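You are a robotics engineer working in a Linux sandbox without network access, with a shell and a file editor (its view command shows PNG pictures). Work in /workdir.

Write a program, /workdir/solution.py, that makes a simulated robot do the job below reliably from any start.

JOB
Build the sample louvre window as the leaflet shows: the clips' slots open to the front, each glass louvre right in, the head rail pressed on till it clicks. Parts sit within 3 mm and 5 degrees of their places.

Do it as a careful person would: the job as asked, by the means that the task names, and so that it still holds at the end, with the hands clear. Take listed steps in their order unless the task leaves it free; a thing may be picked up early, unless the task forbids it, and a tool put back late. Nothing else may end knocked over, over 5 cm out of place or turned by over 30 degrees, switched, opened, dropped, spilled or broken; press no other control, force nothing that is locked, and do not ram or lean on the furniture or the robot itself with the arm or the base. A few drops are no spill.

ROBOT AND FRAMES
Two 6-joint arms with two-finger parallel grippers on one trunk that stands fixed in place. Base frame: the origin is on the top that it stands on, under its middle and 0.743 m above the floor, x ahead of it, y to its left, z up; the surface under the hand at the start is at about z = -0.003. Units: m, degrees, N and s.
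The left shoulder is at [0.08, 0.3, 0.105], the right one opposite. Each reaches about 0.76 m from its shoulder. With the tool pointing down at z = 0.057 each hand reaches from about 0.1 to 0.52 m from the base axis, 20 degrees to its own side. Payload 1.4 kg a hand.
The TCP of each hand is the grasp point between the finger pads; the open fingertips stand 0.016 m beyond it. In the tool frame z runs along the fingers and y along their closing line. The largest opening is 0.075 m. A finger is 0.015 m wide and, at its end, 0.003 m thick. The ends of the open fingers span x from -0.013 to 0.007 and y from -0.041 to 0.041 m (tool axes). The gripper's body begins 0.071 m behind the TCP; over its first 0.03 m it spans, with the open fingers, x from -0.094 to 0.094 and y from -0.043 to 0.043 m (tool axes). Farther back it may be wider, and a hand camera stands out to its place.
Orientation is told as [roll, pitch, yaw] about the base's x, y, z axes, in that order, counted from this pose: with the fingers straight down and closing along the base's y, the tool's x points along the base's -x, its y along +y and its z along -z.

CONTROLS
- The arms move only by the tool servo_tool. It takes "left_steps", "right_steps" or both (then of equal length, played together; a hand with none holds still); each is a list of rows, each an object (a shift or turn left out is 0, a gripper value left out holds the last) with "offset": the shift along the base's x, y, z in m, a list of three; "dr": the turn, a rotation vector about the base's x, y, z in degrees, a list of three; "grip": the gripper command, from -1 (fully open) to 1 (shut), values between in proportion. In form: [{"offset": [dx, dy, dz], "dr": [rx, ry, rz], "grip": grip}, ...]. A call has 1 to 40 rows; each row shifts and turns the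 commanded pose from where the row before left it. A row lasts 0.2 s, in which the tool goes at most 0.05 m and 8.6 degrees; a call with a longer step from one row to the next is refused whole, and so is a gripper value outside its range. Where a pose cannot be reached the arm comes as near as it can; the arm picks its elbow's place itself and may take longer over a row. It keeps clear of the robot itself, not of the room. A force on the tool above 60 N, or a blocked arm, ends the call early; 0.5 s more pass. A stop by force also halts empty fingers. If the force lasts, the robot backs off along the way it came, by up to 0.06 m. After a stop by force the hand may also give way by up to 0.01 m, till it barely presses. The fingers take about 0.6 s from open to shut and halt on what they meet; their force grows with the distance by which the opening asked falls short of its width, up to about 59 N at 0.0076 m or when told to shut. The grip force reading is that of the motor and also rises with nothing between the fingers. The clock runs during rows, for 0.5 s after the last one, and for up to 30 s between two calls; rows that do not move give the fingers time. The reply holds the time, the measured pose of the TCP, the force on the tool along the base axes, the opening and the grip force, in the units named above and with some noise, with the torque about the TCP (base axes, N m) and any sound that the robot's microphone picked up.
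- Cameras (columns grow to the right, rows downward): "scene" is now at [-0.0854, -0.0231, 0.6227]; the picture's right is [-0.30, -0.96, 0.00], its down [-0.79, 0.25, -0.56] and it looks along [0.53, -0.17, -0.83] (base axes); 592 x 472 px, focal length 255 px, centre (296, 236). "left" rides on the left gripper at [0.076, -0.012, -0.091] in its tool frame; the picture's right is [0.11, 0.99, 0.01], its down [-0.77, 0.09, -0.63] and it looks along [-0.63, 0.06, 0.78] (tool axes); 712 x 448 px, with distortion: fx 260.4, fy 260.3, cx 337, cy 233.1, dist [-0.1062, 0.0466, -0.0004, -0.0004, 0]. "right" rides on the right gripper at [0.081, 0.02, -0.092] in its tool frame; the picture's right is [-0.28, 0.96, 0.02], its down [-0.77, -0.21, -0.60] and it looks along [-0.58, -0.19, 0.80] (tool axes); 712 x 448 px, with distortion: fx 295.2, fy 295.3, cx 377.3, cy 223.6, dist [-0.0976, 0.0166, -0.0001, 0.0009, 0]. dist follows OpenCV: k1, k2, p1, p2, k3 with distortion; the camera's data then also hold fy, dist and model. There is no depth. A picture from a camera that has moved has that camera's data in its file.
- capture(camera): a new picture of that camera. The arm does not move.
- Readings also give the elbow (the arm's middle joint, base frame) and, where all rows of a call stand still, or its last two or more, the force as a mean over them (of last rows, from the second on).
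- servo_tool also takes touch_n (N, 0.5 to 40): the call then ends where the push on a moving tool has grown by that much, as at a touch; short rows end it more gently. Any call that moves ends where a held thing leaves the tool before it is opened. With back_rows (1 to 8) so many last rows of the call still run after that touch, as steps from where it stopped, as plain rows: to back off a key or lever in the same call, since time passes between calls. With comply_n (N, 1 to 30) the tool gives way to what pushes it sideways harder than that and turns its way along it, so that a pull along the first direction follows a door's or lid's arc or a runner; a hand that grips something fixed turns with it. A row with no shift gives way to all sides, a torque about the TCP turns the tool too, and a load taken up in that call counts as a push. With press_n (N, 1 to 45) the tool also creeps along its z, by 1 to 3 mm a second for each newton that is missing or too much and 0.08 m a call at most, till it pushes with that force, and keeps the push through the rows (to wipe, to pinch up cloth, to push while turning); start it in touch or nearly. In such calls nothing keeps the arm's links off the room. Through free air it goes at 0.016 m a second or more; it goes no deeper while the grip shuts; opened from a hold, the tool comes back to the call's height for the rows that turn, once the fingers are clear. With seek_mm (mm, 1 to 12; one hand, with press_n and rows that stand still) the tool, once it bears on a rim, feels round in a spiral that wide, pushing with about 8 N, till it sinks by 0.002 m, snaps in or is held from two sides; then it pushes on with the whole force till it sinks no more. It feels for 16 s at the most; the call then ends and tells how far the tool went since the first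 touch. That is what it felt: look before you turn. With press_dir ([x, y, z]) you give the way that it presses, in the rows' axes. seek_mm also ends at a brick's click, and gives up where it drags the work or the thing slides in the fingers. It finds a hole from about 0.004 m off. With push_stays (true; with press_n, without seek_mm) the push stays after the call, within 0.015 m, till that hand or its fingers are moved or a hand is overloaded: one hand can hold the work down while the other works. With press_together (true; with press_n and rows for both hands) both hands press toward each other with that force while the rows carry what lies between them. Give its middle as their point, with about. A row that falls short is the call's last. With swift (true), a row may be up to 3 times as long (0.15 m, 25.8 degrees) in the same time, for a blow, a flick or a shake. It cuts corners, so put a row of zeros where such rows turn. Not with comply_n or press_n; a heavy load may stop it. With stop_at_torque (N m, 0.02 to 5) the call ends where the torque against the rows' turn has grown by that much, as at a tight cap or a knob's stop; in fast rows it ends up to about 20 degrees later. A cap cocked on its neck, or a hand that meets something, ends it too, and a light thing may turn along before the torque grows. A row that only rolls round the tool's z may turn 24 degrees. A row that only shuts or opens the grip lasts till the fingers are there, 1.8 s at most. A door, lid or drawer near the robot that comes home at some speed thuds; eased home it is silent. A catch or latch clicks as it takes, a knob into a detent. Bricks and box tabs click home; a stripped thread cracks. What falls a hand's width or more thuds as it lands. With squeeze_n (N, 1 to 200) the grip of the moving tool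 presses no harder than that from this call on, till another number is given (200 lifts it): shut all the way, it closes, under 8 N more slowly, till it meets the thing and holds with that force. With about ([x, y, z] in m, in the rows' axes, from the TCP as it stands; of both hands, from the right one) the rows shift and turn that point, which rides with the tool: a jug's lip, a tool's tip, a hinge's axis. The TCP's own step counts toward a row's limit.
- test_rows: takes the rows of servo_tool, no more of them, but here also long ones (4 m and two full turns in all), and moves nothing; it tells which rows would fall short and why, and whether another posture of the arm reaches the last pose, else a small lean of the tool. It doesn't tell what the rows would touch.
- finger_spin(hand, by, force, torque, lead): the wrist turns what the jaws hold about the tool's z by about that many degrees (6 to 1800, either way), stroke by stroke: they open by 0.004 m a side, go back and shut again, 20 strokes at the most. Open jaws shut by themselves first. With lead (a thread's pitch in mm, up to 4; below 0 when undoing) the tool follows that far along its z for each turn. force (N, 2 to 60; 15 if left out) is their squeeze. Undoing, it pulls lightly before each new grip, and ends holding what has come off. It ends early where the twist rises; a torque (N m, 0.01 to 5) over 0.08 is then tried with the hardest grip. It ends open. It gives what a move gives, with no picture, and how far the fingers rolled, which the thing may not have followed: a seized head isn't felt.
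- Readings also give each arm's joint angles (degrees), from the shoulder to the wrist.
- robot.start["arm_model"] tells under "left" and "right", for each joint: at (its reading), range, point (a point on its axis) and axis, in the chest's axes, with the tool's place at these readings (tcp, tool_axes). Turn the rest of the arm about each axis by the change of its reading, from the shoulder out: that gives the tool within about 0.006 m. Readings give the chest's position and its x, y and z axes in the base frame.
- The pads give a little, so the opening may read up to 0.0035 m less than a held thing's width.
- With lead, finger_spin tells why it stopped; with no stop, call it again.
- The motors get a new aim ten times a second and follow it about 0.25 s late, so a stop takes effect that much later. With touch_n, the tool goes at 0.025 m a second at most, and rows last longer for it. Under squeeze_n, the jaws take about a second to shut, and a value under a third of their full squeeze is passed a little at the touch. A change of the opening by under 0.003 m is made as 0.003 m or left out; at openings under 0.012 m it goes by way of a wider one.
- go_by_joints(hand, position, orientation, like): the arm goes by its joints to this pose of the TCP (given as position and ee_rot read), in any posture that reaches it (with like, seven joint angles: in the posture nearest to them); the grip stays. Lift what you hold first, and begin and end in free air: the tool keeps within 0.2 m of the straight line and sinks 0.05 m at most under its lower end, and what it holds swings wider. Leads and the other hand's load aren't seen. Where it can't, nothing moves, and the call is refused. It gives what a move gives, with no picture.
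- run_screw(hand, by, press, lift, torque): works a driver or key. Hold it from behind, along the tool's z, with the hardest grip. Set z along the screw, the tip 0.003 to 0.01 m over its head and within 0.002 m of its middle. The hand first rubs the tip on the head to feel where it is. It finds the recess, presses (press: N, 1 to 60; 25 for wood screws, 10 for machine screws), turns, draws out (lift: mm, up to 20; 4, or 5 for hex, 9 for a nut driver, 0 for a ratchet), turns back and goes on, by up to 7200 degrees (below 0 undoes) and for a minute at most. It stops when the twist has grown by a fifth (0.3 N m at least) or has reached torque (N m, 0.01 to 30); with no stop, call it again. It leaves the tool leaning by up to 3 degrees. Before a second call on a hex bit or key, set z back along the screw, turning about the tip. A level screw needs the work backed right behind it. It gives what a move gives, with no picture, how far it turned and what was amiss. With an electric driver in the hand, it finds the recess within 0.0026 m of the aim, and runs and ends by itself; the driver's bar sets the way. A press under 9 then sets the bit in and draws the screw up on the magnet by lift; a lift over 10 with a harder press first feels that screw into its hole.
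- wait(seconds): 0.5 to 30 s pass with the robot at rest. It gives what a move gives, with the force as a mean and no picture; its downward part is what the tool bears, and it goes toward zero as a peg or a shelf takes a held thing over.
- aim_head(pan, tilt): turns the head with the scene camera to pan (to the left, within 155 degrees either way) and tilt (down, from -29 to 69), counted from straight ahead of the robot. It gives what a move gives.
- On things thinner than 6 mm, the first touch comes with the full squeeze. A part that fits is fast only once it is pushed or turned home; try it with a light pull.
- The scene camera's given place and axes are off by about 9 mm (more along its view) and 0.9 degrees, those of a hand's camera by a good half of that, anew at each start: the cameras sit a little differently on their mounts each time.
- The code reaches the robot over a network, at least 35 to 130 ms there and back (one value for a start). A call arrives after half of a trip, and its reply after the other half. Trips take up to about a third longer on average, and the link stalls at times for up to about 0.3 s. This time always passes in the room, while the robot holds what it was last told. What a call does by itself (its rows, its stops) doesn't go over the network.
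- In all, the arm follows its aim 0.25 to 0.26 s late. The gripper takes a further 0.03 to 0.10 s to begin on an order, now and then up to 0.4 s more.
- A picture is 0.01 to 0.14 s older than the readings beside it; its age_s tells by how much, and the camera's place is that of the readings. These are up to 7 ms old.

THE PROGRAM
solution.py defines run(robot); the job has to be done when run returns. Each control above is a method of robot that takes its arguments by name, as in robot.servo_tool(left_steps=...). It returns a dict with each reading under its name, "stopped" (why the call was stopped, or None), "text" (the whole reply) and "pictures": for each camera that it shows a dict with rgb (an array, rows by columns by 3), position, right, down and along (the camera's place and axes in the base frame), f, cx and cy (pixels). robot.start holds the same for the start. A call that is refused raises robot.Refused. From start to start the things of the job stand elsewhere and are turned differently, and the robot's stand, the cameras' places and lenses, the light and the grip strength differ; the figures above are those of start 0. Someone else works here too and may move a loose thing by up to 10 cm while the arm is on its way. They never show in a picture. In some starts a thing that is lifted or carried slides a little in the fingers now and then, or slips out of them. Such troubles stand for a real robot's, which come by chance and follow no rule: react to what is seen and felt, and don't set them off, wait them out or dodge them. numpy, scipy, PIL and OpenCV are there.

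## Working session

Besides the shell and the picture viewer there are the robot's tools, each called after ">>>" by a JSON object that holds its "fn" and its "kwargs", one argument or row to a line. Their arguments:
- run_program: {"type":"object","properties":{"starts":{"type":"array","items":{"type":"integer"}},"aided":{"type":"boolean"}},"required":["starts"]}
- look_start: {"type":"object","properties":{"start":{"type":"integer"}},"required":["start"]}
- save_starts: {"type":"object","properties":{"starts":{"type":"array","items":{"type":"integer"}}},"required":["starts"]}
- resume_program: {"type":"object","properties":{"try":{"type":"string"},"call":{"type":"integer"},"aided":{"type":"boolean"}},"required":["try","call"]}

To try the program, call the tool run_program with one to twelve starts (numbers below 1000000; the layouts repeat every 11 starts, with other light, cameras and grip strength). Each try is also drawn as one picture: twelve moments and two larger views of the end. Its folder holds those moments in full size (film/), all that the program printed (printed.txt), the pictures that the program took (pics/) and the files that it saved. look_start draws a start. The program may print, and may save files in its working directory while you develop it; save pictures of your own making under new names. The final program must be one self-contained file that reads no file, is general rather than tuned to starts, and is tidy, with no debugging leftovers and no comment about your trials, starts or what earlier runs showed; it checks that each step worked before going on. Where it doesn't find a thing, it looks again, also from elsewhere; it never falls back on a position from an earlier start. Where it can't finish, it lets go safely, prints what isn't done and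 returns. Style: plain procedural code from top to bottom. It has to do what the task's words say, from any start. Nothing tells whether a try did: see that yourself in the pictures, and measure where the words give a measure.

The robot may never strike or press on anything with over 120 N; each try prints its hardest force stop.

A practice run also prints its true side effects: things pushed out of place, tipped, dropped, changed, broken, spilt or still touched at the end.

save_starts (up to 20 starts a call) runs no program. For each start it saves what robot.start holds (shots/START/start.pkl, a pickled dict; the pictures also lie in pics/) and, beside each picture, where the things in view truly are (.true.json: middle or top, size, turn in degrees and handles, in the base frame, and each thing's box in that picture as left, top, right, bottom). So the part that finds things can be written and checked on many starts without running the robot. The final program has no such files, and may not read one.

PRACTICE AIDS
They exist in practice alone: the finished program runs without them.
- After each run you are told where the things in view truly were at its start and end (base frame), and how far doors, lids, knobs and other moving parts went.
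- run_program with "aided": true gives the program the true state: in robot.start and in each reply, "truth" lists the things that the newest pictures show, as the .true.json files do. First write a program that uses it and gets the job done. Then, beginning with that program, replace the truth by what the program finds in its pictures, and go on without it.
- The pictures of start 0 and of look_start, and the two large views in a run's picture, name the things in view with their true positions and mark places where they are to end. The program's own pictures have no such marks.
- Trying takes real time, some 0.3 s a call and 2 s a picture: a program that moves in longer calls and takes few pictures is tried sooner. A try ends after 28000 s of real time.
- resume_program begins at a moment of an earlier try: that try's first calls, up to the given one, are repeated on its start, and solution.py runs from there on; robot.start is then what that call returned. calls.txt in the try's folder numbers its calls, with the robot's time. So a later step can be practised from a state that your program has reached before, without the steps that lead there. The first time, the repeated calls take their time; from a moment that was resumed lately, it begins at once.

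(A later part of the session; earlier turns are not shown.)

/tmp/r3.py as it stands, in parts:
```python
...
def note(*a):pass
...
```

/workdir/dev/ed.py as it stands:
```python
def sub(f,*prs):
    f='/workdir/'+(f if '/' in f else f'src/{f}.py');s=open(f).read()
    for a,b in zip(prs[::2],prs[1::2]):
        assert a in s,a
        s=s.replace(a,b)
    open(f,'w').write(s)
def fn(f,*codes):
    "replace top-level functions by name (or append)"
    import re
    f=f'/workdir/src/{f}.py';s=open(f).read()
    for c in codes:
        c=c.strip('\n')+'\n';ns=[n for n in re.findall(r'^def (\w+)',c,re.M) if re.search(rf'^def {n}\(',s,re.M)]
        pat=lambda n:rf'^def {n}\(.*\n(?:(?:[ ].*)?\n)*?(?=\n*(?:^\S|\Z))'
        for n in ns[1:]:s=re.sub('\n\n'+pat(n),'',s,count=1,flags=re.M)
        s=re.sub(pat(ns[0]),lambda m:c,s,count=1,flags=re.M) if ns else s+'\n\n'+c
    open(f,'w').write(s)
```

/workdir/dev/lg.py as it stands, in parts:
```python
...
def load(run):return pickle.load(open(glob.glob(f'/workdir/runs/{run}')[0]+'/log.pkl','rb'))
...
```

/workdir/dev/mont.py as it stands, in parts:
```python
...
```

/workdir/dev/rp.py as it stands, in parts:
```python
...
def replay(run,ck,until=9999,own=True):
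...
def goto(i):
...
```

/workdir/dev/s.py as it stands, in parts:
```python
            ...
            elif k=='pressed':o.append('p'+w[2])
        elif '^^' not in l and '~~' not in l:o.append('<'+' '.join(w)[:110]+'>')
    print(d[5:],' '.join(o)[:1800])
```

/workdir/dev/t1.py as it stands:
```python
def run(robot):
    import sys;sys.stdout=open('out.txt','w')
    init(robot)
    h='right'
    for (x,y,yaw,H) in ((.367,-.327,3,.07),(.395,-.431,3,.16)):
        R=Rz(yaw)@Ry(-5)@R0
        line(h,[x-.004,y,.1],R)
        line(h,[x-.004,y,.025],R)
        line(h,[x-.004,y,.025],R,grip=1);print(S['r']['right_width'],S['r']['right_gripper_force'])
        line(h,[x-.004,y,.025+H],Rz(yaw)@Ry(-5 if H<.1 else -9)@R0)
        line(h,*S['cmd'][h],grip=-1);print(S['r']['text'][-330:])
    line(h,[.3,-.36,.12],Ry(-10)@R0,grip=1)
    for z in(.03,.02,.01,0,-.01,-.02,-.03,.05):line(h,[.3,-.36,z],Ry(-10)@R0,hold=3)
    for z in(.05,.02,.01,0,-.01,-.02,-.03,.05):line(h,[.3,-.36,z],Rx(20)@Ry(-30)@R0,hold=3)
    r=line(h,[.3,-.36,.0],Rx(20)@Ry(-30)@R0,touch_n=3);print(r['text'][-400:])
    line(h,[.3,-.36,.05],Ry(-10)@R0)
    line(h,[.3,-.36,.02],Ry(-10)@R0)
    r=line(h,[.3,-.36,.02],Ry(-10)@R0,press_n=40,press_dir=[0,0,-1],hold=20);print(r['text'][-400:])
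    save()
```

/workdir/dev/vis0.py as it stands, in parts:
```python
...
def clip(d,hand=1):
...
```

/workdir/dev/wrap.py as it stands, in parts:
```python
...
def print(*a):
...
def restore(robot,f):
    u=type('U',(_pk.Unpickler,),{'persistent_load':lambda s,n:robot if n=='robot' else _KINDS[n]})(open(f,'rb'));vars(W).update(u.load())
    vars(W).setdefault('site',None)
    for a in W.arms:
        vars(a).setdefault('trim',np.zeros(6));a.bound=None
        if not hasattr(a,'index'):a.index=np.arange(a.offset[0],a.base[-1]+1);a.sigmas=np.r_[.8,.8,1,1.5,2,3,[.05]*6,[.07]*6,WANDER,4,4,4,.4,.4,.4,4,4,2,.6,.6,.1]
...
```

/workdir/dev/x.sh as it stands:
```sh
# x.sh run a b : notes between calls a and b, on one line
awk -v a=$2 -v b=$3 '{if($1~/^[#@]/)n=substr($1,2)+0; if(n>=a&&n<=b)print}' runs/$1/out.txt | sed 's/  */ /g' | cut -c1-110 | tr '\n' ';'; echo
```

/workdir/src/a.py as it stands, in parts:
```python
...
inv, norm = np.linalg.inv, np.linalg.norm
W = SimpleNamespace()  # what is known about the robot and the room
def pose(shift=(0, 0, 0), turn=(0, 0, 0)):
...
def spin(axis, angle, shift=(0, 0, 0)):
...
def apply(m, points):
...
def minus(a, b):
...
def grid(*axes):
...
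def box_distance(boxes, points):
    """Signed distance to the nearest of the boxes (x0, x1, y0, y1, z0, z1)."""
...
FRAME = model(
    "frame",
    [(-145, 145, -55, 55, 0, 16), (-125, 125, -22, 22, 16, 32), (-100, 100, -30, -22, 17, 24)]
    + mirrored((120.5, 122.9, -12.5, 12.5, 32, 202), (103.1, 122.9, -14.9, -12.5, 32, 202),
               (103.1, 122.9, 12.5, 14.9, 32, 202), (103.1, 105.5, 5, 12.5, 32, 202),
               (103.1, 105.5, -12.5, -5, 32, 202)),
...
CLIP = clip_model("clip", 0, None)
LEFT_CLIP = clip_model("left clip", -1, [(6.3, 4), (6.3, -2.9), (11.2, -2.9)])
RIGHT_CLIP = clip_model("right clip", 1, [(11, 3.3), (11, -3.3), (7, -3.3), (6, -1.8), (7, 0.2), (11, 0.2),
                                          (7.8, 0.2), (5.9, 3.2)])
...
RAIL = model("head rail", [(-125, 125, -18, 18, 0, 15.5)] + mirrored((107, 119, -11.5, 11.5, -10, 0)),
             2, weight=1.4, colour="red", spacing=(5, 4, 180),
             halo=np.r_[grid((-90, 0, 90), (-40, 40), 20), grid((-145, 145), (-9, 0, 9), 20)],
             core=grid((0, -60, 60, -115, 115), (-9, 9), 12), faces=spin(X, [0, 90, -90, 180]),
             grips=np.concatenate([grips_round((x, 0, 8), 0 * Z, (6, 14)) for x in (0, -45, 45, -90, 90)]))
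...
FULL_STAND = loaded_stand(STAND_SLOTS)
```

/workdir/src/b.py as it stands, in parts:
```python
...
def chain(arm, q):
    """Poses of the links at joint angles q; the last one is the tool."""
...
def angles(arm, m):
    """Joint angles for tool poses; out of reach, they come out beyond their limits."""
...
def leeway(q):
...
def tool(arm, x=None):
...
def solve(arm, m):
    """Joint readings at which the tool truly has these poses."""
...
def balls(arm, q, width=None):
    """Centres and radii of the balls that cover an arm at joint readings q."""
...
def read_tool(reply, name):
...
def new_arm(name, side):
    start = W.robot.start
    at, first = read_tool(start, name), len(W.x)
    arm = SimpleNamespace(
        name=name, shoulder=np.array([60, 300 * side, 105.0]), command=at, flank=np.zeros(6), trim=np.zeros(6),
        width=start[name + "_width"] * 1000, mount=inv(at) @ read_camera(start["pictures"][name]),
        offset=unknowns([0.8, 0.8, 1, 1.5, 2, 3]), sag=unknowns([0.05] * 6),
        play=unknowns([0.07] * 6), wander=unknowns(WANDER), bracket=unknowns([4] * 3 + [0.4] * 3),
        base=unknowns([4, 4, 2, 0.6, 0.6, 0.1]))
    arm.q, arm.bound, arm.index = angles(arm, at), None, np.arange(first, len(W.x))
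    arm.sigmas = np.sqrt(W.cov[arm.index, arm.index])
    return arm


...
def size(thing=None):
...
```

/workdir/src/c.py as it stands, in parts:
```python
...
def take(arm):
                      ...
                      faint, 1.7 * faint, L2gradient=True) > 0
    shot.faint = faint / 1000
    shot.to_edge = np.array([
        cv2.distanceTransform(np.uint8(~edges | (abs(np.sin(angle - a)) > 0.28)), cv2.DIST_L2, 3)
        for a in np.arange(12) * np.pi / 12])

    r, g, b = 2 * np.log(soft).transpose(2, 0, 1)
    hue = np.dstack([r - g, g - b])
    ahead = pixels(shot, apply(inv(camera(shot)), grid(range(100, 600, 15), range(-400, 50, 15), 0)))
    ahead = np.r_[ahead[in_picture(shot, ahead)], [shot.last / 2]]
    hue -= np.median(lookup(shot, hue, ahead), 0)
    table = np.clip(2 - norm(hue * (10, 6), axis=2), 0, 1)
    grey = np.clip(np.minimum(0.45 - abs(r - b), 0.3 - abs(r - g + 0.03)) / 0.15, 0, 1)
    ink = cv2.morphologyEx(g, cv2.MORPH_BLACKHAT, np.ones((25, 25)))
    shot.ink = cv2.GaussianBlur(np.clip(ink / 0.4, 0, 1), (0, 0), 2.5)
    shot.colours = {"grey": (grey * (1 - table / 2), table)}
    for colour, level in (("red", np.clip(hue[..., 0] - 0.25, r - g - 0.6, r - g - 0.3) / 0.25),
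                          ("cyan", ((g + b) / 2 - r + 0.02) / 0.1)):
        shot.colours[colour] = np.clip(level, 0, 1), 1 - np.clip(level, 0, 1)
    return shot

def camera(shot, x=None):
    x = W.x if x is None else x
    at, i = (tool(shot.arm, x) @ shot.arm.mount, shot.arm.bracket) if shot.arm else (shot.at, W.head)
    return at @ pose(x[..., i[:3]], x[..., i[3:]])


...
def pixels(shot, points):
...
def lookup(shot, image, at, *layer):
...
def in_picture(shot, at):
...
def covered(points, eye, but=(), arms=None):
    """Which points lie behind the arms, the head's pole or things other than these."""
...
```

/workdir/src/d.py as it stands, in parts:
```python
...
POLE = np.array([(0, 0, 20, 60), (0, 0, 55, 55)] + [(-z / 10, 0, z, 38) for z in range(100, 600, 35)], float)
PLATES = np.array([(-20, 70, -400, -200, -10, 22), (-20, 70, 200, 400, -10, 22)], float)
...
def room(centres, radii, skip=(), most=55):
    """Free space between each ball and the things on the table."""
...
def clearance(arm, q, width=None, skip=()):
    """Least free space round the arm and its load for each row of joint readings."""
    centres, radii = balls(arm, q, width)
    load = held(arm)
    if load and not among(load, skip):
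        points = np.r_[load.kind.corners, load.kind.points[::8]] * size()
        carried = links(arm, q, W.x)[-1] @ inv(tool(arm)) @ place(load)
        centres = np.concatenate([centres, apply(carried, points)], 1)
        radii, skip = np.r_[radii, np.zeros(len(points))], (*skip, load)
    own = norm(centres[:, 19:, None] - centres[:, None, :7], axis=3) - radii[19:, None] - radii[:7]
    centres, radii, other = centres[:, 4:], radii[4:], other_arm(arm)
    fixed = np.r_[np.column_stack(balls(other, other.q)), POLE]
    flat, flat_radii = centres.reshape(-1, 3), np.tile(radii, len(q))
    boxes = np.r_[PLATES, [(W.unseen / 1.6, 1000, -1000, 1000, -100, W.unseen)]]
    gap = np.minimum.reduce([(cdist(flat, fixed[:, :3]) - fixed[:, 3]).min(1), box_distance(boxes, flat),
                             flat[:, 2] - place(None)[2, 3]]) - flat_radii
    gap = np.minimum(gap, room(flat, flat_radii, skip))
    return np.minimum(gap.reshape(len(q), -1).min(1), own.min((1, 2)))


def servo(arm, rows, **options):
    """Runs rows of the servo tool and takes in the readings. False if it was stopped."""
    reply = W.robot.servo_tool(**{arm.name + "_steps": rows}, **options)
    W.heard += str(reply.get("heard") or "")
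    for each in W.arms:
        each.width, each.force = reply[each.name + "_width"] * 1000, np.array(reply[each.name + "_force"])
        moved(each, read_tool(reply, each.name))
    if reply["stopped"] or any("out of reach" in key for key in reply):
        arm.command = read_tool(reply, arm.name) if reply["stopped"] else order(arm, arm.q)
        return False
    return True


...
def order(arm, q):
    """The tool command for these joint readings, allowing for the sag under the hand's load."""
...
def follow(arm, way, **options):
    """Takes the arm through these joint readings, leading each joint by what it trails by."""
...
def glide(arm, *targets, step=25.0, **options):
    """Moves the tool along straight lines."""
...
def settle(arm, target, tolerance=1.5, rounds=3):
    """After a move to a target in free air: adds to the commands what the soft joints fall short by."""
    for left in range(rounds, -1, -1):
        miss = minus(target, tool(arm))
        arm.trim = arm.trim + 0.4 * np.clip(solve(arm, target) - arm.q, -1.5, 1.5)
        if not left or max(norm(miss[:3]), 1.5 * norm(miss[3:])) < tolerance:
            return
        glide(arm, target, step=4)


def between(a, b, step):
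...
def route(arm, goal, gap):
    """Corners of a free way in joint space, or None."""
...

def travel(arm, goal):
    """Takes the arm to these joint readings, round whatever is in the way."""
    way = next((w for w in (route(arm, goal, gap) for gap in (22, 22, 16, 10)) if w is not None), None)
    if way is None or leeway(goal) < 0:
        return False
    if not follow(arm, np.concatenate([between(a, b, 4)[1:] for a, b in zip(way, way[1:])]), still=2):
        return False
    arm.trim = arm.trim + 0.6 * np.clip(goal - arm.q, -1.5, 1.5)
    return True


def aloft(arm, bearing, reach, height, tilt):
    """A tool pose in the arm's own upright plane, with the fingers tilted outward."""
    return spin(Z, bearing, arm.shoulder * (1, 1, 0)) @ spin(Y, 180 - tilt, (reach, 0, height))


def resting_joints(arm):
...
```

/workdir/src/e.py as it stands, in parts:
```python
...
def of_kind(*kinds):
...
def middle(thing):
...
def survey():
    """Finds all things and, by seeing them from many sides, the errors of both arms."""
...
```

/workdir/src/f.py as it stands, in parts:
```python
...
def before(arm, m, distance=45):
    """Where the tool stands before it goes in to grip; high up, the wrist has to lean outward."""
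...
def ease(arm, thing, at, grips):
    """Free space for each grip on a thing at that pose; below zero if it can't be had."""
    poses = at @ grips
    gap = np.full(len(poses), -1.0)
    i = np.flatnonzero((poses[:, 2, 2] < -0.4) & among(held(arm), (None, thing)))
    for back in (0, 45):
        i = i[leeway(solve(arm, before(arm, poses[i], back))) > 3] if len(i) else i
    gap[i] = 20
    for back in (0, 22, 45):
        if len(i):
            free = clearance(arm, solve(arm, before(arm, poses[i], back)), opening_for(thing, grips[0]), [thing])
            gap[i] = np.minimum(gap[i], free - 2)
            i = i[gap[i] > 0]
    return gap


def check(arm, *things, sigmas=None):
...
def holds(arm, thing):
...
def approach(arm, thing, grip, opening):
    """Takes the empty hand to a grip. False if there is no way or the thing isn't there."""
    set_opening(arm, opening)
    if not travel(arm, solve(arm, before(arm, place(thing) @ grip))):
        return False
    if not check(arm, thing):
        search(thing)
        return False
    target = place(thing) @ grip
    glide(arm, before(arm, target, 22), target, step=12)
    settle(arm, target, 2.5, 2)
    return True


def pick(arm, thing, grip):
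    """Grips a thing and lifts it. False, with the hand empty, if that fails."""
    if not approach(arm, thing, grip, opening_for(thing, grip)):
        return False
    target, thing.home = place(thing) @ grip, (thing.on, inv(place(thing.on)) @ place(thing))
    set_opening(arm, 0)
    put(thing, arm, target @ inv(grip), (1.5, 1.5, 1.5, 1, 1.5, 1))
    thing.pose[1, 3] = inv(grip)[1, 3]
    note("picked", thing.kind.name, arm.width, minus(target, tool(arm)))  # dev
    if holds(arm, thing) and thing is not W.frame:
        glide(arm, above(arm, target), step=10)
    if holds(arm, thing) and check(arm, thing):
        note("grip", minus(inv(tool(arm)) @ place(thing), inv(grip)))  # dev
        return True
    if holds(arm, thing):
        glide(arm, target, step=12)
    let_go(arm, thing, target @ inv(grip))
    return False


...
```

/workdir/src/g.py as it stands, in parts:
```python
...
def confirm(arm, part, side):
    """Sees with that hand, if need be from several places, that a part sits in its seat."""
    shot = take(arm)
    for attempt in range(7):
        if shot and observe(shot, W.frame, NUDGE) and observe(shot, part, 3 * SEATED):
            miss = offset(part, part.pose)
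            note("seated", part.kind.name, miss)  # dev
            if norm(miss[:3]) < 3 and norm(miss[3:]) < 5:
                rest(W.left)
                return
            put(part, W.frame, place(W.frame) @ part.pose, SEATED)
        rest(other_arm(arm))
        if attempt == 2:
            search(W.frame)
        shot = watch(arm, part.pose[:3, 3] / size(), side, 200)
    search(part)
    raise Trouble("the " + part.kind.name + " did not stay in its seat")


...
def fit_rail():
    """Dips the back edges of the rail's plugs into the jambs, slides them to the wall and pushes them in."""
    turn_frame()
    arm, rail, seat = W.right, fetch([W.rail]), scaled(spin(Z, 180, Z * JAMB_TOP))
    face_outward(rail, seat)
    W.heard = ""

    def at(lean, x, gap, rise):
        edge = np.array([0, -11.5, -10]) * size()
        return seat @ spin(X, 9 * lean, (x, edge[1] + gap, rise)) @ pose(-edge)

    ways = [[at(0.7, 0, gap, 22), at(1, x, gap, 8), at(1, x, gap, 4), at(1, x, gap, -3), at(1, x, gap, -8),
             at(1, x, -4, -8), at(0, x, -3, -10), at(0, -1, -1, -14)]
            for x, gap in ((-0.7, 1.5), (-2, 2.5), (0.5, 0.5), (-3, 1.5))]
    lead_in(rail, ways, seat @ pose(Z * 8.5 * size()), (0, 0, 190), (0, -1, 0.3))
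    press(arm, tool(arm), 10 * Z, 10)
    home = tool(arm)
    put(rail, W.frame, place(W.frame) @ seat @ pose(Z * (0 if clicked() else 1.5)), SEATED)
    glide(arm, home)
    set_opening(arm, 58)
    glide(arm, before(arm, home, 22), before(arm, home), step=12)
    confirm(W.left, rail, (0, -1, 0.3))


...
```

```bash
cd /workdir && python3 dev/s.py
```

```text
040_start46 survey@77 d frame@90 s . L0@136 . R0@165 . G0@194 s . L1@241 . R1@270 . G1@300 s . L2@344 . R2@373 . G2@402 . L3@428 s . R3@473 . G3@501 s . . <!! 548 ['snap']> p12 Sf@562 F@575 <The window is built.> <cpu 127 real 1131 calls 581>
040_start50 survey@42 s d frame@70 . L0@102 . R0@132 . G0@161 . L1@193 . R1@222 . G1@251 <!! 255 ['right hand out of reach, approached as far as the arm can']> <!! 256 ['right hand out of reach, approached as far as the arm can']> <!! 257 ['right hand out of reach, approached as far as the arm can']> <!! 265 ['right hand out of reach, approached as far as the arm can']> <!! 266 ['right hand out of reach, approached as far as the arm can']> <!! 267 ['right hand out of reach, approached as far as the arm can']> <!! 275 ['right hand out of reach, approached as far as the arm can']> <!! 276 ['right hand out of reach, approached as far as the arm can']> <!! 277 ['right hand out of reach, approached as far as the arm can']> <!! 285 ['right hand out of reach, approached as far as the arm can']> <!! 286 ['right hand out of reach, approached as far as the arm can']> <!! 287 ['right hand out of reach, approached as far as the arm can']> <!! 295 ['right hand out of reach, approached as far as the arm can']> <!! 296 ['right hand out of reach, approached as far as the arm can']> <!! 297 ['right hand out of reach, approached as far as the arm can']> <!! 305 ['right hand out of reach, approached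 as far as the arm can']> <!! 306 ['right hand out of reach, approached as far as the arm can']> <!! 307 ['right hand out of reach, approached as far as the arm can']> <!! 315 ['right hand out of reach, approached as far as the arm can']> <!! 316 ['right hand out of reach, approached as far as the arm can']> <!! 317 ['right hand out of reach, approached as far as the arm can']> <!! 325 ['right hand out of reach, approached as far as the arm can']> <!! 326 ['right hand out of reach, approached as far as the arm can']> <!! 327 ['right hand out of reach, approached as far as the arm can']> <!! 335 ['right han
040_start51 survey@43 s s d frame@83 . L0@115 . R0@143 . G0@173 . L1@205 s . R1@251 . G1@280 s . L2@322 s . R2@368 . G2@396 s . L3@438 s . R3@479 . G3@507 r Sh@517 F@521 . p12 <!! 560 ['snap']> p20 <The window is built.> <cpu 114 real 1047 calls 570>
040_start52 survey@52 d frame@64 . . L0@106 . R0@134 . G0@163 s . L1@210 s . R1@255 . G1@284 s . L2@330 s . R2@377 . G2@407 s . L3@449 s . R3@488 . G3@518 r Sh@527 F@533 r Sh@543 F@547 . p12 <!! 590 ['snap']> p40 <The window is built.> <cpu 125 real 1250 calls 600>
```

```bash
cd /workdir && sed -i "s/elif '^^' not in l/elif 'out of reach' in l:o.append('!'+w[1])\n        elif '^^' not in l/" dev/s.py && python3 dev/s.py | grep start50 | cut -c1-900; sh dev/x.sh 040_start50 251 275; python3 dev/lg.py 040_start50 251 268 | cut -c1-200; python3 - <<'E'
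import sys;sys.path.insert(0,'dev');import lg
L=lg.load('040_start50')
for i in (253,255,256,257):
    r=L[i][2];print(r['right_joint angles'],[r[k] for k in r if 'out of reach' in k])
E
```

```text
040_start50 survey@42 s d frame@70 . L0@102 . R0@132 . G0@161 . L1@193 . R1@222 . G1@251 !255 !256 !257 !265 !266 !267 !275 !276 !277 !285 !286 !287 !295 !296 !297 !305 !306 !307 !315 !316 !317 !325 !326 !327 !335 !336 !337 !345 !346 !347 !355 !356 !357 !365 !366 !367 <Trying again: can't get hold of a left clip> Sf@373 F@377 !383 !384 !385 !393 !394 !395 !403 !404 !405 !413 !414 !415 Sl@459 !462 !463 F@467 !469 <!! 471 ['the right forearm leant on something, up to 11 N']> <!! 473 ['the right forearm leant on something, up to 12 N']> <!! 478 ['the right forearm leant on something, up to 9 N']> <!! 480 ['the right forearm leant on something, up to 6 N']> <!! 481 ['the right forearm leant on something, up to 8 N']> !491 <Trying again: can't get hold of a left clip> Sf@493 <!! 496 ['the right forearm leant on something, up to 4 N']> <!! 498 ['the right forearm leant on something, up to 4 N'
 @251 CHECKPOINT G1; #254 r left cl111 m0.86 n219 s3; !! 255 ['right hand out of reach, approached as far as the arm can']; !! 256 ['right hand out of reach, approached as far as the arm can']; !! 257 ['right hand out of reach, approached as far as the arm can']; @258 picked left clip 0.0 [ 3.67 12.47 -20.16 0.56 -0.01 -0.34]; #261 r left cl111 m0.88 n209 s1; #264 r left cl111 m0.90 n222 s0; !! 265 ['right hand out of reach, approached as far as the arm can']; !! 266 ['right hand out of reach, approached as far as the arm can']; !! 267 ['right hand out of reach, approached as far as the arm can']; @268 picked left clip 0.0 [ 2.62 12.92 -20.84 0.54 -0.28 0.37]; #271 r left cl111 m0.87 n208 s1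; #274 r left cl111 m0.87 n222 s0; !! 275 ['right hand out of reach, approached as far as the arm can']; !! 276 ['right hand out of reach, approached as far as the arm can']; !! 277 ['right hand out of reach, approached as far as the arm can'];
251 l 25 314 233 361 | -7 -53 -8 | F -1 -1 -2 w 26.4 
252 r 1 344 -116 210 | 10 20 -74 | F 1 0 1 w 64.2 
253 r 29 122 -81 75 | 1 -42 76 | F 1 1 2 w 64.2 
254 cap r
255 r 7 123 -72 47 | 0 -41 77 | F 0 -2 0 w 64.2 
256 r 8 122 -72 47 | 0 -41 77 | F 0 -1 -1 w 64.2 
257 r 8 122 -72 47 | 0 -41 77 | F 1 -2 0 w 64.2 
258 r 1 123 -72 46 | 0 -41 77 | F -1 -1 -1 w 0.0 
259 r 1 123 -72 47 | 0 -41 77 | F 0 0 0 w 64.9 
260 r 5 120 -88 88 | 0 -40 77 | F 0 0 -1 w 64.9 
261 cap r
262 r 1 120 -88 88 | 0 -40 77 | F -1 1 -2 w 64.9 
263 r 4 123 -78 66 | 0 -40 76 | F 0 0 1 w 64.9 
264 cap r
265 r 6 124 -71 48 | 0 -41 76 | F 0 3 2 w 64.9 
266 r 8 124 -72 47 | 0 -40 76 | F 1 0 1 w 64.9 
267 r 8 124 -72 47 | 0 -40 76 | F 0 0 0 w 64.9 
268 r 1 124 -72 47 | 0 -41 76 | F 0 0 0 w 0.0 
[72.1, -40.2, 0.0, 149.3, 29.3, 86.3, -2.8] []
[73.4, -35.0, 0.0, 153.4, 20.8, 87.5, -2.8] ["row 4 (row 4: the arm would meet the robot's body; short by 0.008 m and 0.0 degrees)"]
[73.4, -35.0, 0.0, 153.4, 20.8, 87.4, -2.8] ["row 1 (row 1: the arm would meet the robot's body; short by 0.011 m and 1.0 degrees)"]
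[73.4, -35.0, 0.0, 153.4, 20.8, 87.4, -2.8] ["row 1 (row 1: the arm would meet the robot's body; short by 0.01 m and 1.0 degrees)"]
```

```bash
cd /workdir && grep -v "^ *#" runs/040_start50/out.txt | awk '{n=substr($1,2)+0; if(n>=416&&n<=472)print}' | sed 's/  */ /g' | cut -c1-100 | tr '\n' ';'; cat > /tmp/r4.py <<'E'
exec(open('/workdir/dev/rp.py').read())
replay('040_start50','G1');L=W.robot.all
for i in range(447,474):
    n,k,r=L[i]
    if 'right_steps' in k:print(i,len(k['right_steps']),np.delete(r['right_joint angles'],2).round().astype(int),angles(W.right,read_tool(r,'right')).round().astype(int),[r[k][:70] for k in r if 'out of reach' in k])
a=W.right;seen=[]
for i,(n,k,r) in enumerate(L[:468]):
    if any('out of reach' in x for x in r):
        q=angles(a,read_tool(r,'right'))
        if any(abs(q-s).max()<2 for s in seen):continue
        seen.append(q);x=W.x;W.x=0*x;c,ra=balls(a,q,r['right_width']*1e3);W.x=x
        f=lambda g:(int(g.min()),*map(int,np.unravel_index(g.argmin(),g.shape)))
        print(i,q.round(),'plate',f((box_distance(PLATES,c)-ra)[4:]),'pole',f(cdist(c,POLE[:,:3])-POLE[:,3]-ra[:,None]),'own',f(cdist(c[19:],c[:7])-ra[:7]-ra[19:,None]),c[42].round())
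E
python3 /tmp/r4.py
```

```text
 @416 picked left clip 0.0 [ 48.75 2.83 -30.22 -0.94 -20.02 8.65]; @426 picked left clip 0.0 [ 9.62 10.35 -2.41 -0.13 -2.63 -5.76]; @436 picked left clip 0.0 [21.43 24.92 7.18 2.17 -5.61 -6.04]; @446 picked left clip 0.0 [15.53 20.56 10.15 2.17 -3.03 -5.03]; @456 picked left clip 0.0 [16.47 21.63 14.23 4.69 -5.78 -6.16]; @459 search left clip [155.36 10.94 16.65]; @460 cands []; @461 cands []; @465 cands [1.03]; @467 cands [0.96]; @467 letter [0.87 0.6 ]; @467 found [113.86 15.4 16.72] [ 0. 0. -80.32];447 1 [ 55  -8 142  24  54 -49] [ 55  -8 142  24  54 -49] []
448 5 [ 51  -6 132  44  49 -60] [ 51  -5 132  44  49 -60] []
450 1 [ 51  -6 132  44  48 -60] [ 51  -5 132  44  48 -60] []
451 4 [ 54   3 124  41  48 -62] [ 54   3 124  41  48 -62] []
453 7 [ 54  12 121  48  45 -79] [ 54  12 121  48  45 -79] []
454 9 [ 55  12 121  47  46 -79] [ 55  12 121  47  46 -79] []
455 9 [ 56  11 122  47  47 -78] [ 55  11 122  47  47 -78] []
456 1 [ 56  11 123  46  46 -78] [ 56  11 123  46  46 -78] []
457 1 [ 56  11 122  53  45 -77] [ 56  11 123  52  45 -77] []
458 7 [ 52  20 108  80  46 -93] [ 52  20 108  80  46 -93] []
462 17 [ 53  24 104  88  47 -98] [ 53  24 104  88  47 -98] ['row 2 (row 2: joint 4 at its end (1 is at the shoulder); short by 0.00']
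463 32 [75 34 68 87 95 28] [75 34 68 87 95 28] ['row 19 (row 19: joint 4 at its end (1 is at the shoulder); short by 0.']
464 22 [ 70  12  92  75 100 112] [ 70  12  92  75 100 112] []
466 12 [ 58   4 113  65  69  74] [ 58   4 113  65  69  74] []
468 1 [ 58   4 113  65  69  74] [ 58   4 113  65  69  74] []
469 39 [ 52   2 112  88  52 -40] [ 52   2 112  87  52 -40] ['row 22 (row 22: joint 4 at its end (1 is at the shoulder); short by 0.']
470 1 [ 52   2 112  88  52 -40] [ 52   2 112  87  52 -40] []
471 20 [ 29 -32 149  52  37 -67] [ 29 -32 149  52  37 -67] []
473 7 [ 36 -32 154  28  41 -52] [ 36 -32 153  29  41 -52] []
255 [ 73. -35. 153.  21.  87.  -3.] plate (27, 39) pole (38, 57, 1) own (20, 24, 1) [  75. -110.  101.]
383 [ 73. -36. 153.  23.  87.  -3.] plate (29, 39) pole (40, 57, 1) own (13, 24, 1) [  75. -116.  102.]
413 [ 60. -31. 153.  17.  56.  -6.] plate (29, 39) pole (21, 45, 1) own (27, 24, 1) [  79. -110.  118.]
462 [ 53.  24. 104.  88.  47. -98.] plate (113, 40) pole (78, 63, 0) own (119, 39, 3) [174. -98. 117.]
463 [75. 34. 68. 87. 95. 28.] plate (136, 53) pole (29, 43, 5) own (117, 24, 6) [113.  74. 161.]
```

```bash
cd /workdir && cat > /tmp/r4.py <<'E'
exec(open('/workdir/dev/rp.py').read())
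import re
for d in sorted(glob.glob('runs/0[234]*')):
    run=d[5:]
    if not glob.glob(d+'/ck_survey.pkl'):continue
    replay(run,'survey',own=False);L=W.robot.all;W.x*=0;o=[];why={}
    for i,(n,k,r) in enumerate(L):
        for a in W.arms:
            if a.name+'_steps' in k:
                c=apply(read_tool(r,a.name)@a.mount,(0,0,-14));o.append((box_distance(PLATES,c[None])[0],i,c))
                for x in r:
                    if 'out of reach' in x:why.setdefault(re.sub(r'.*: |;.*|\(1 is.*','',r[x]),[]).append(i)
    g=min(o,key=lambda t:t[0]);print(run,int(g[0]),g[1],g[2].round(),{k:v[:3] for k,v in why.items()})
    if run=='040_start50':print([c.round() for g,i,c in o if i in(255,383,413)])
E
python3 /tmp/r4.py | cut -c1-250
```

```text
022_start33 92 340 [ 105. -118.   44.] {}
022_start43 98 203 [ 139. -130.   35.] {}
028_start45 79 968 [  -0. -418.   99.] {"the arm can't take that pose from this posture": [318]}
028_start47 96 328 [ 15. 119.  74.] {"the arm can't take that pose from this posture": [364]}
028_start48 105 279 [ 135. -146.   86.] {}
028_start53 115 347 [  92. -107.   88.] {}
036_start44 97 187 [ 136. -198.   94.] {}
036_start46 120 102 [  44. -201.  143.] {}
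036_start54 162 158 [ 158. -250.  158.] {'the arm would meet the other arm': [183, 186, 189], 'joint 4 at its end ': [199]}
036_start58 143 73 [ 19.  97. 122.] {}
037_start46 113 162 [ 110. -111.   80.] {}
037_start49 70 507 [  80. -132.   35.] {}
037_start54 62 86 [  14. -143.   49.] {}
037_start58 97 345 [ 106. -130.   79.] {}
040_start46 114 211 [ 112. -112.   82.] {}
040_start50 47 393 [  77. -202.   69.] {"the arm would meet the robot's body": [255, 256, 257], 'joint 4 at its end ': [462, 463, 469], 'joint 6 at its end ': [625, 626, 627], 'joint 4, 5 at its end ': [690]}
[array([  76., -201.,   69.]), array([  76., -207.,   71.]), array([  80., -193.,   71.])]
040_start51 119 296 [ 104. -106.   88.] {}
040_start52 88 111 [  52. -135.   82.] {}
```

```bash
cd /workdir && cat > /tmp/e1.py <<'E'
import sys;sys.path.insert(0,'/workdir/dev')
from ed import *
sub('b','arm.q, arm.bound, arm.index = angles(arm, at), None, np.arange(first, len(W.x))','arm.q, arm.bound, arm.failed, arm.index = angles(arm, at), None, [], np.arange(first, len(W.x))')
sub('d','''        arm.command = read_tool(reply, arm.name) if reply["stopped"] else order(arm, arm.q)
''','''        start_afresh(arm)
''','''def servo(arm,''','''def start_afresh(arm):
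    """Counts the next rows from where the arm is, as it didn't get to where it was sent."""
    arm.trim = np.zeros(6)
    arm.command = order(arm, arm.q)


def servo(arm,''','''        if not left or max(norm(miss[:3]), 1.5 * norm(miss[3:])) < tolerance:
            return
        glide(arm, target, step=4)
''','''        if not left or max(norm(miss[:3]), 1.5 * norm(miss[3:])) < tolerance or not glide(arm, target, step=4):
            return
''','''    centres, radii, other = centres[:, 4:]''','''    lens = box_distance(PLATES, apply(chain(arm, q)[-1] @ arm.mount, -14 * Z)) - 52
    centres, radii, other = centres[:, 4:]''','''    return np.minimum(gap.reshape(len(q), -1).min(1), own.min((1, 2)))''',
'''    return np.minimum.reduce([gap.reshape(len(q), -1).min(1), own.min((1, 2)), lens])''')
fn('d','''
def travel(arm, goal):
    """Takes the arm to these joint readings, round whatever is in the way."""
    for _ in range(2):
        way = next((w for w in (route(arm, goal, gap) for gap in (22, 22, 16, 10)) if w is not None), None)
        if way is None or leeway(goal) < 0:
            break
        steps = np.concatenate([between(a, b, 4)[1:] for a, b in zip(way, way[1:])])
        if follow(arm, steps, still=2) and abs(goal - arm.q).max() < 5:
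            arm.trim = arm.trim + 0.6 * np.clip(goal - arm.q, -1.5, 1.5)
            if abs(goal - arm.q).max() > 2.5 or abs(arm.trim).max() > 2.5: note("off", arm.name, goal - arm.q, arm.trim)  # dev
            return True
        print("afresh", arm.name, goal - arm.q)  # dev
        start_afresh(arm)
    return False
''')
sub('f','''            gap[i] = np.minimum(gap[i], free - 2)
            i = i[gap[i] > 0]
''','''            gap[i] = np.minimum(gap[i], free - 2)
            i = i[gap[i] > 0]
    for q in arm.failed:
        gap[abs(solve(arm, poses) - q).max(1) < 7] = -1
''','''    settle(arm, target, 2.5, 2)
    return True
''','''    settle(arm, target, 2.5, 2)
    if norm(minus(target, tool(arm))) < 9:
        return True
    print("short", minus(target, tool(arm)))  # dev
    arm.failed.append(solve(arm, target))
    glide(arm, before(arm, target), step=12)
    return False
''','''    if holds(arm, thing):
        glide(arm, target, step=12)
''','''    arm.failed.append(solve(arm, target))
    if holds(arm, thing):
        glide(arm, target, step=12)
''')
E
python3 /tmp/e1.py; sh dev/x.sh 040_start46 536 580 | cut -c1-1900;  grep -v "^ *#" runs/040_start46/out.txt | awk '{n=substr($1,2)+0; if(n>=30&&n<=77)print}' | grep -v nose | sed 's/  */ /g;s/\.[0-9]* / /g' | cut -c1-60 | tr '\n' ';' ; grep -h "lower" runs/040*/out.txt | sed 's/\[/ /;s/\]//' | awk '{n++; if($6>2.5)printf "%s %s %s %s %s; ", $1,$3,$4,$5,$6} END{print n}'
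```

```text
 #536 l frame80 m0.70 n154 s0; #536 l head ra92 m0.78 n271 s1; @536 proud head rail [-0.21 -1.2 -3.52 0.17 -1.69 0.16]; #538 r head ra92 m0.80 n144 s0; #539 l frame80 m0.69 n249 s0; #539 l head ra92 m0.73 n208 s3; #541 r head ra92 m0.80 n145 s0; #542 l frame80 m0.69 n249 s0; #542 l head ra92 m0.76 n240 s1; @543 nearest [-0. 0.4 0.53 0.02 -0.27 -0.01]; #545 r head ra92 m0.74 n151 s0; #546 l frame80 m0.71 n154 s0; #546 l head ra92 m0.77 n275 s1; @546 proud head rail [-0.18 -1.39 -3.73 0.33 -1.42 0.13]; !! 548 ['snap']; @548 pressed 12 [0.9 2.1 8.3] [ 1.12 -1.8 -3.21 -1.05 0.11 0.09]; #553 l frame80 m0.73 n147 s1; #553 l head ra92 m0.80 n288 s5; @553 seated head rail [-0.14 -0.71 0.83 -0.83 -0.12 0.3 ]; #558 l frame80 m0.94 n113 s91; #558 l head ra92 m0.86 n307 s37; @558 seated head rail [-1.62 -4.74 -0.35 1.28 -0.43 0.16]; #561 l frame80 m0.68 n271 s4; #561 l head ra92 m0.81 n219 s39; @561 seated head rail [-1.34 -4.55 0.09 1.04 -0. -0.9 ]; @562 search frame [ 343.57 -134.01 92.05]; @563 cands []; @564 cands []; @567 cands [0.7 0.97]; #567 s frame80 m0.86 n147 s4; @569 cands []; @571 cands [0.82]; #571 l frame80 m0.39 n247 s12; @573 cands [0.65]; #573 l frame80 m0.56 n302 s2; @575 cands [0.82 0.77]; #575 l frame80 m0.66 n450 s10; @575 found [ 345.14 -137.6 92.63] [ 0.01 0.01 -148.81]; #577 l frame80 m0.68 n182 s10; #577 l head ra92 m0.87 n301 s15; @577 seated head rail [-0.48 0.26 2.95 -1.07 -0.03 1.4 ];The window is built.;cpu 127 real 1131 calls 581;
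 @34 letter [0 0 ]; @34 letter [0 0 ]; @34 letter [0 0]; @34 hint [ 81 -108 14.46]; @36 letter [0 0.64]; @36 letter [0 0.64]; @36 hint [ 558 -384 14.46]; @38 letter [0 0.66]; @38 letter [0 0.66]; @38 letter [0 0.94]; @38 letter [0 0.94]; @38 hint [ 442 -224 14.46]; @40 letter [0 0 ]; @40 letter [0 0 ]; @40 hint [ 659 -710 14.46]; @40 hint [ 752 -779 14.46]; @40 hint [ 22 -201 14.46]; @43 hint [ 69 116 19.47]; @45 hint [ 70 114 20.94]; @50 hint [ 600 -300 20.]; @52 hint [ 600 -450 20.]; @54 hint [600 80 20.]; @56 hint [600 200 20.]; @59 hint [ 450 -300 20.]; @61 hint [ 450 -100 20.]; @63 hint [450 80 20.]; @66 hint [450 200 20.]; @69 hint [ 150 -300 20.]; @69 hint [ 150 -100 20.]; @72 hint [ 150 -450 20.]; @74 hint [150 80 20.]; @76 letter [0 0.64]; @76 letter [0 0.64]; @77 CHECKPOINT survey; @77 way [ 345 -135 ] -128 -149 0; @77 drag 25;@232 4 2. 0.27 4.13; @465 0 0.57 0.39 7.67; @467 2 0.7 0.21 5.36; @198 12 0.81 -0.15 3.7; @319 0 1.37 -0.46 9.38; @321 1 1.37 -0.19 9.4; @325 10 1.86 -0.39 2.82; @366 0 1.66 -0.59 15.78; @368 0 1.36 0.49 7.09; @371 6 1.92 0.43 2.65; @442 0 1.21 0.54 4.33; @443 4 1.8 0.88 7.48; @445 6 1.17 0.76 2.7; 144
```

```bash
cd /workdir && sh dev/x.sh 040_start46 43 50 | cut -c1-900; python3 dev/lg.py 040_start46 43 50 | cut -c1-50 | tr '\n' ';';  python3 dev/mont.py /tmp/m.png 2 1 0 $(python3 dev/lg.py 040_start46 p 45 49 558 561)
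```

```text
 @43 hint [ 69.26 116.32 19.47]; #45 r stand w86 m0.73 n263 s8; #45 r right c98 m0.78 n144 s2; #45 r right c104 m0.74 n116 s4; #45 r left cl123 m0.81 n74 s1; @45 hint [ 70.02 114.18 20.94]; #48 l frame80 m0.78 n64 s7; @48 nose 0; #48 l right c104 m0.71 n166 s1; #48 l left cl123 m0.75 n45 s1; @50 hint [ 600. -300. 20.];
43 l 28 320 226 364 | -4 -52 -12 | F 0 -1 -1 w 75.;44 r 31 103 80 139 | 2 33 -15 | F 0 -2 1 w 75.0 ;45 cap r;46 l 40 -13 122 204 | 25 -10 -156 | F 0 1 1 w 75.0;47 l 8 32 148 139 | 24 27 -168 | F 0 -1 0 w 75.0 ;48 cap l;49 l 40 258 176 381 | 9 -55 -44 | F -2 0 -2 w 75.0;50 l 7 320 226 360 | -4 -52 -12 | F 0 0 1 w 75.0 ;Traceback (most recent call last):
  File "/workdir/dev/lg.py", line 10, in <module>
    P=pics(sys.argv[1]);print(*[P[int(i)] for i in sys.argv[3:]]);sys.exit()
                                ~^^^^^^^^
KeyError: 49
Traceback (most recent call last):
  File "/workdir/dev/mont.py", line 11, in <module>
    H=max(i.shape[0] for i in ims);W=max(i.shape[1] for i in ims)
ValueError: max() iterable argument is empty
```

View /tmp/m.png

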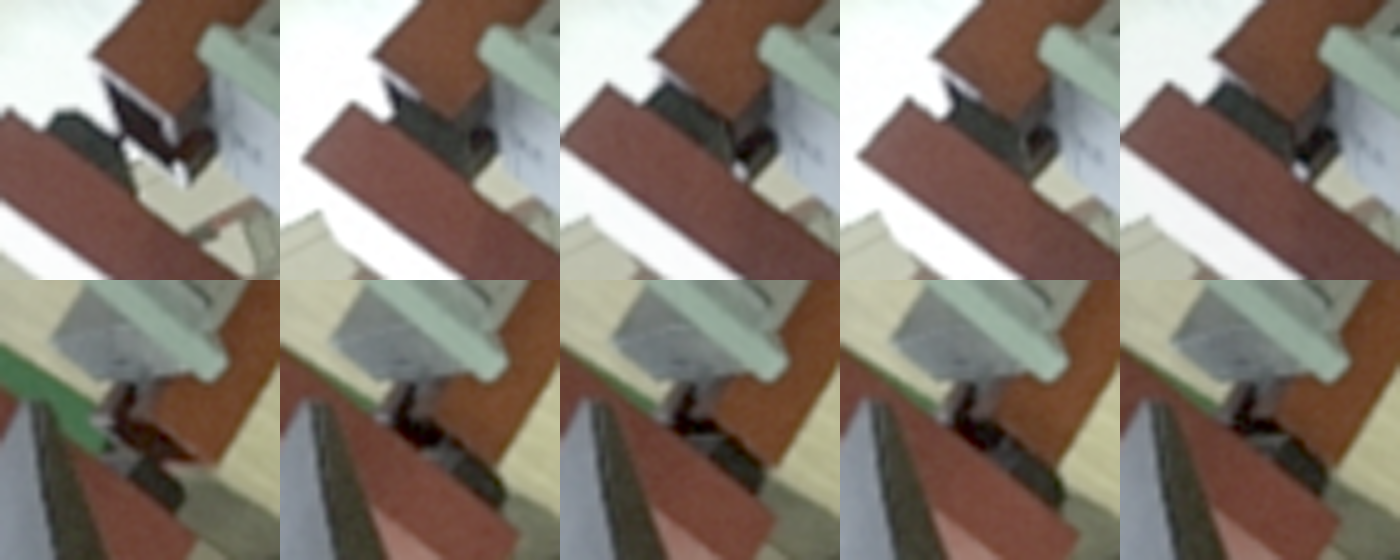

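```bash
cd /workdir && python3 dev/mont.py /tmp/m.png 2 0.8 0 $(python3 dev/lg.py 040_start46 p 45 48 558 561)
```

```text
(no output)
```

View /tmp/m.png

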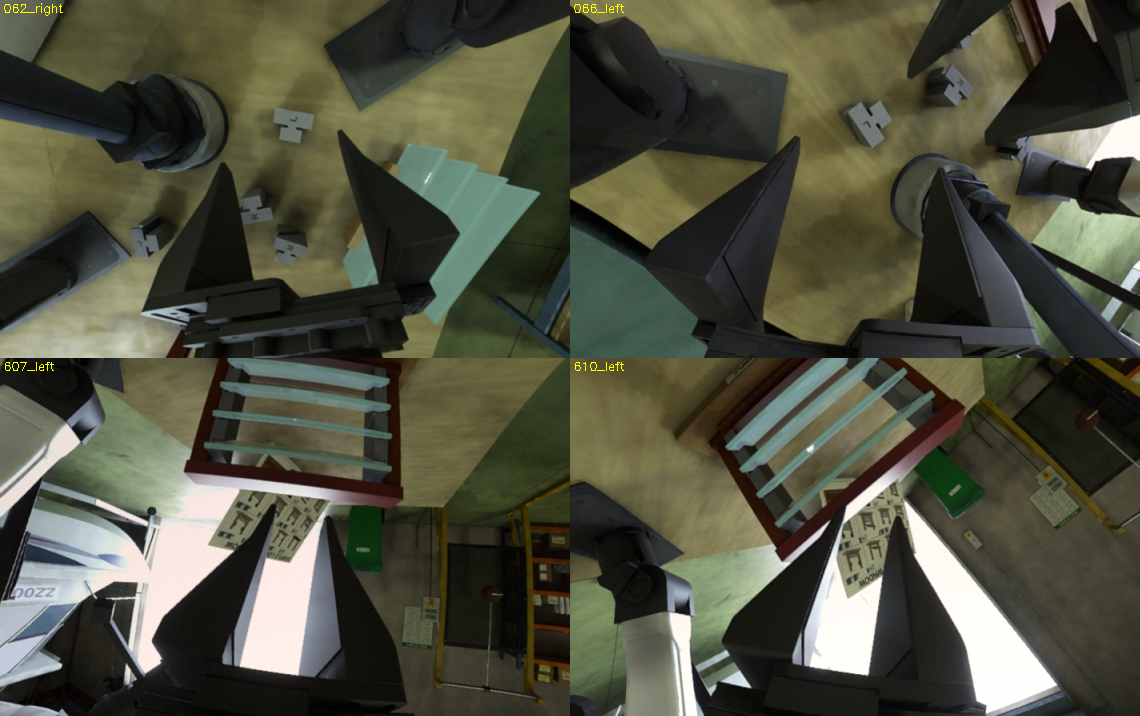

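```bash
cd /workdir && cat > /tmp/r4.py <<'E'
exec(open('/workdir/dev/rp.py').read())
replay('040_start46',None,until=49)
def note(*a):pass
_f=find
def find(shot,kind,*a,**k):
    r=_f(shot,kind,*a,**k);i=len(W.robot.log)-1
    if i in(45,48):
        p=np.array([[70,114,9.]])
        print(i,[(round(float(x),2),m[:2,3].round()) for x,m in r],camera(shot)[:3,3],covered(p,camera(shot)[:3,3]),room(p,0),lookup(shot,shot.colours['grey'][0],pixels(shot,apply(inv(camera(shot)),p))),lookup(shot,shot.tone**2-8,pixels(shot,apply(inv(camera(shot)),p))))
        cv2.imwrite(f'/tmp/g{i}.png',np.hstack(shot.colours['grey'])[::2,::2]*255)
    return r
try:survey()
except End:pass
cv2.imwrite('/tmp/m.png',np.vstack([cv2.imread(f'/tmp/g{i}.png') for i in(45,48)]))
E
python3 /tmp/r4.py | cut -c1-450
```

```text
45 [(0.24, array([  98., -269.])), (0.23, array([  88., -336.])), (0.23, array([ 78., 273.])), (0.22, array([ 105., -299.])), (0.22, array([  91., -215.]))] [ 72.57 115.13 257.38] [False] [55.] [0.5] [[108.09 119.39 110.11]]
48 [(0.26, array([  75., -213.])), (0.25, array([  87., -307.])), (0.24, array([  94., -236.])), (0.22, array([  93., -349.])), (0.21, array([  28., -196.]))] [ 52.92 196.31 236.72] [False] [55.] [0.59] [[112.72 119.41 116.73]][ WARN:0@34.947] global loadsave.cpp:1063 imwrite_ Unsupported depth image for selected encoder is fallbacked to CV_8U.
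```

View /tmp/m.png

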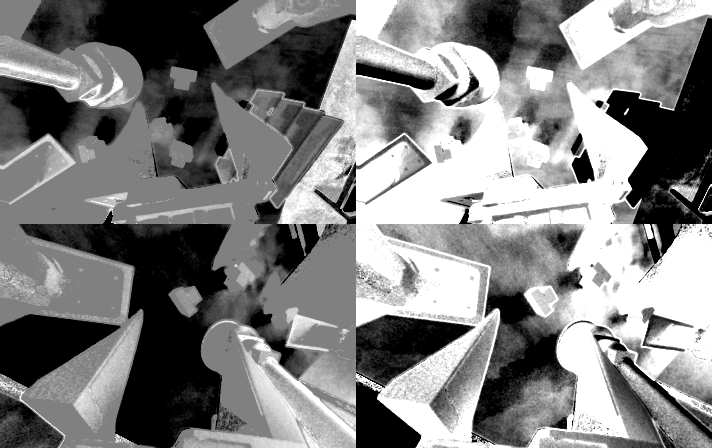

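```bash
cd /workdir && cat > /tmp/e1.py <<'E'
import sys;sys.path.insert(0,'/workdir/dev')
from ed import *
sub('c','''    ahead = pixels(shot, apply(inv(camera(shot)), grid(range(100, 600, 15), range(-400, 50, 15), 0)))
    ahead = np.r_[ahead[in_picture(shot, ahead)], [shot.last / 2]]
    hue -= np.median(lookup(shot, hue, ahead), 0)
''','''    hue -= np.median(lookup(shot, hue, bare_table(shot)), 0)
''','''def camera(shot, x=None):''','''def bare_table(shot):
    """Pixels that should show the table between the robot and the work."""
    lens, at = camera(shot), grid(*(range(5, last, 10) for last in shot.last))
    rays = np.insert(at, 2, 1, 1) @ (lens[:3, :3] @ inv(shot.lens)).T
    points = lens[:3, 3] + rays * lens[2, 3] / np.maximum(-rays[:, 2:], 0.01)
    i = np.flatnonzero((abs(points[:, 0] - 320) < 300) & (abs(points @ (0.5, 1, 0)) < 230))
    i = i[~covered(points[i], lens[:3, 3])]
    return at[i] if len(i) else at


def camera(shot, x=None):''')
sub('g','''            if norm(miss[:3]) < 3 and norm(miss[3:]) < 5:''','''            if abs(miss[2]) < 3 and norm(miss[:2]) < 6 and norm(miss[3:]) < 5:  # sideways, the seat holds it''',
'''part.pose[:3, 3] / size(), side, 200)''','''np.minimum(part.pose[:3, 3] / size(), 150), side, 200)''',
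'''    def at(lean, x, gap, rise):
        edge = np.array([0, -11.5, -10]) * size()
        return seat @ spin(X, 9 * lean, (x, edge[1] + gap, rise)) @ pose(-edge)
''','''    def at(lean, x, gap, rise, dip=0):
        edge = np.array([0, -11.5, -10]) * size()
        return seat @ pose((x, edge[1] + gap, rise), (9 * lean, dip, 0)) @ pose(-edge)
''','''at(1, x, gap, -8),
             at(1, x, -4, -8), at(0, x, -3, -10), at(0, -1, -1, -14)]''','''at(1, x, gap, -8, 1),
             at(1, x, -4, -8, 1), at(0, x, -3, -10, 1), at(0, -1, -1, -15, 2.5)]''','(0, 0, 190), (0, -1, 0.3))','(0, 0, 170), (0, -1, 0.3))')
E
python3 /tmp/e1.py; cat > /tmp/r4.py <<'E'
exec(open('/workdir/dev/rp.py').read())
def note(*a):pass
sub=None
for run,calls in(('040_start46',(6,45,48)),('037_start58',(6,)),('040_start52',(6,)),('028_start53',(6,))):
    replay(run,'survey',own=False);R=W.robot;R.log=R.all[:1];cl=[middle(t) for t in of_kind(LEFT_CLIP,RIGHT_CLIP)];W.things=[t for t in W.things if not hasattr(t.kind,'letter')]
    for i in calls:
        keep=W.things
        if i==6:W.things=[]
        t=time.time();shot=goto(i);t=time.time()-t
        big=[round(float(find(shot,k)[0][0]),2) for k in(FRAME,FULL_STAND,RAIL)] if i==6 else ''
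        W.things=keep
        print(run,i,round(t,2),big,[(round(float(x),2),int(norm(cl-m[:3,3],axis=1).min())) for x,m in find(shot,CLIP,most=9 if i==6 else 4)])
E
sed -i "s/a.bound=None/a.bound=None;vars(a).setdefault('failed',[])/" dev/wrap.py; python3 /tmp/r4.py
```

```text
040_start46 6 0.12 [0.62, 0.76, 0.78] [(0.63, 1), (0.59, 0), (0.54, 3), (0.52, 5), (0.52, 1), (0.49, 2), (0.28, 107), (0.27, 108), (0.23, 25)]
040_start46 45 0.11  [(0.7, 1), (0.58, 1), (0.53, 1), (0.44, 1)]
040_start46 48 0.11  [(0.64, 1), (0.58, 2), (0.29, 9), (0.26, 108)]
037_start58 6 0.1 [0.72, 0.75, 0.75] [(0.71, 0), (0.6, 2), (0.56, 0), (0.54, 0), (0.54, 1), (0.49, 1), (0.38, 126), (0.32, 26), (0.26, 38)]
040_start52 6 0.1 [0.73, 0.69, 0.72] [(0.62, 1), (0.57, 0), (0.56, 0), (0.54, 1), (0.54, 2), (0.52, 0), (0.47, 5), (0.24, 146), (0.2, 289)]
028_start53 6 0.1 [0.72, 0.64, 0.72] [(0.58, 1), (0.56, 0), (0.54, 1), (0.49, 166), (0.44, 8), (0.41, 3), (0.38, 10), (0.33, 179), (0.3, 11)]
```

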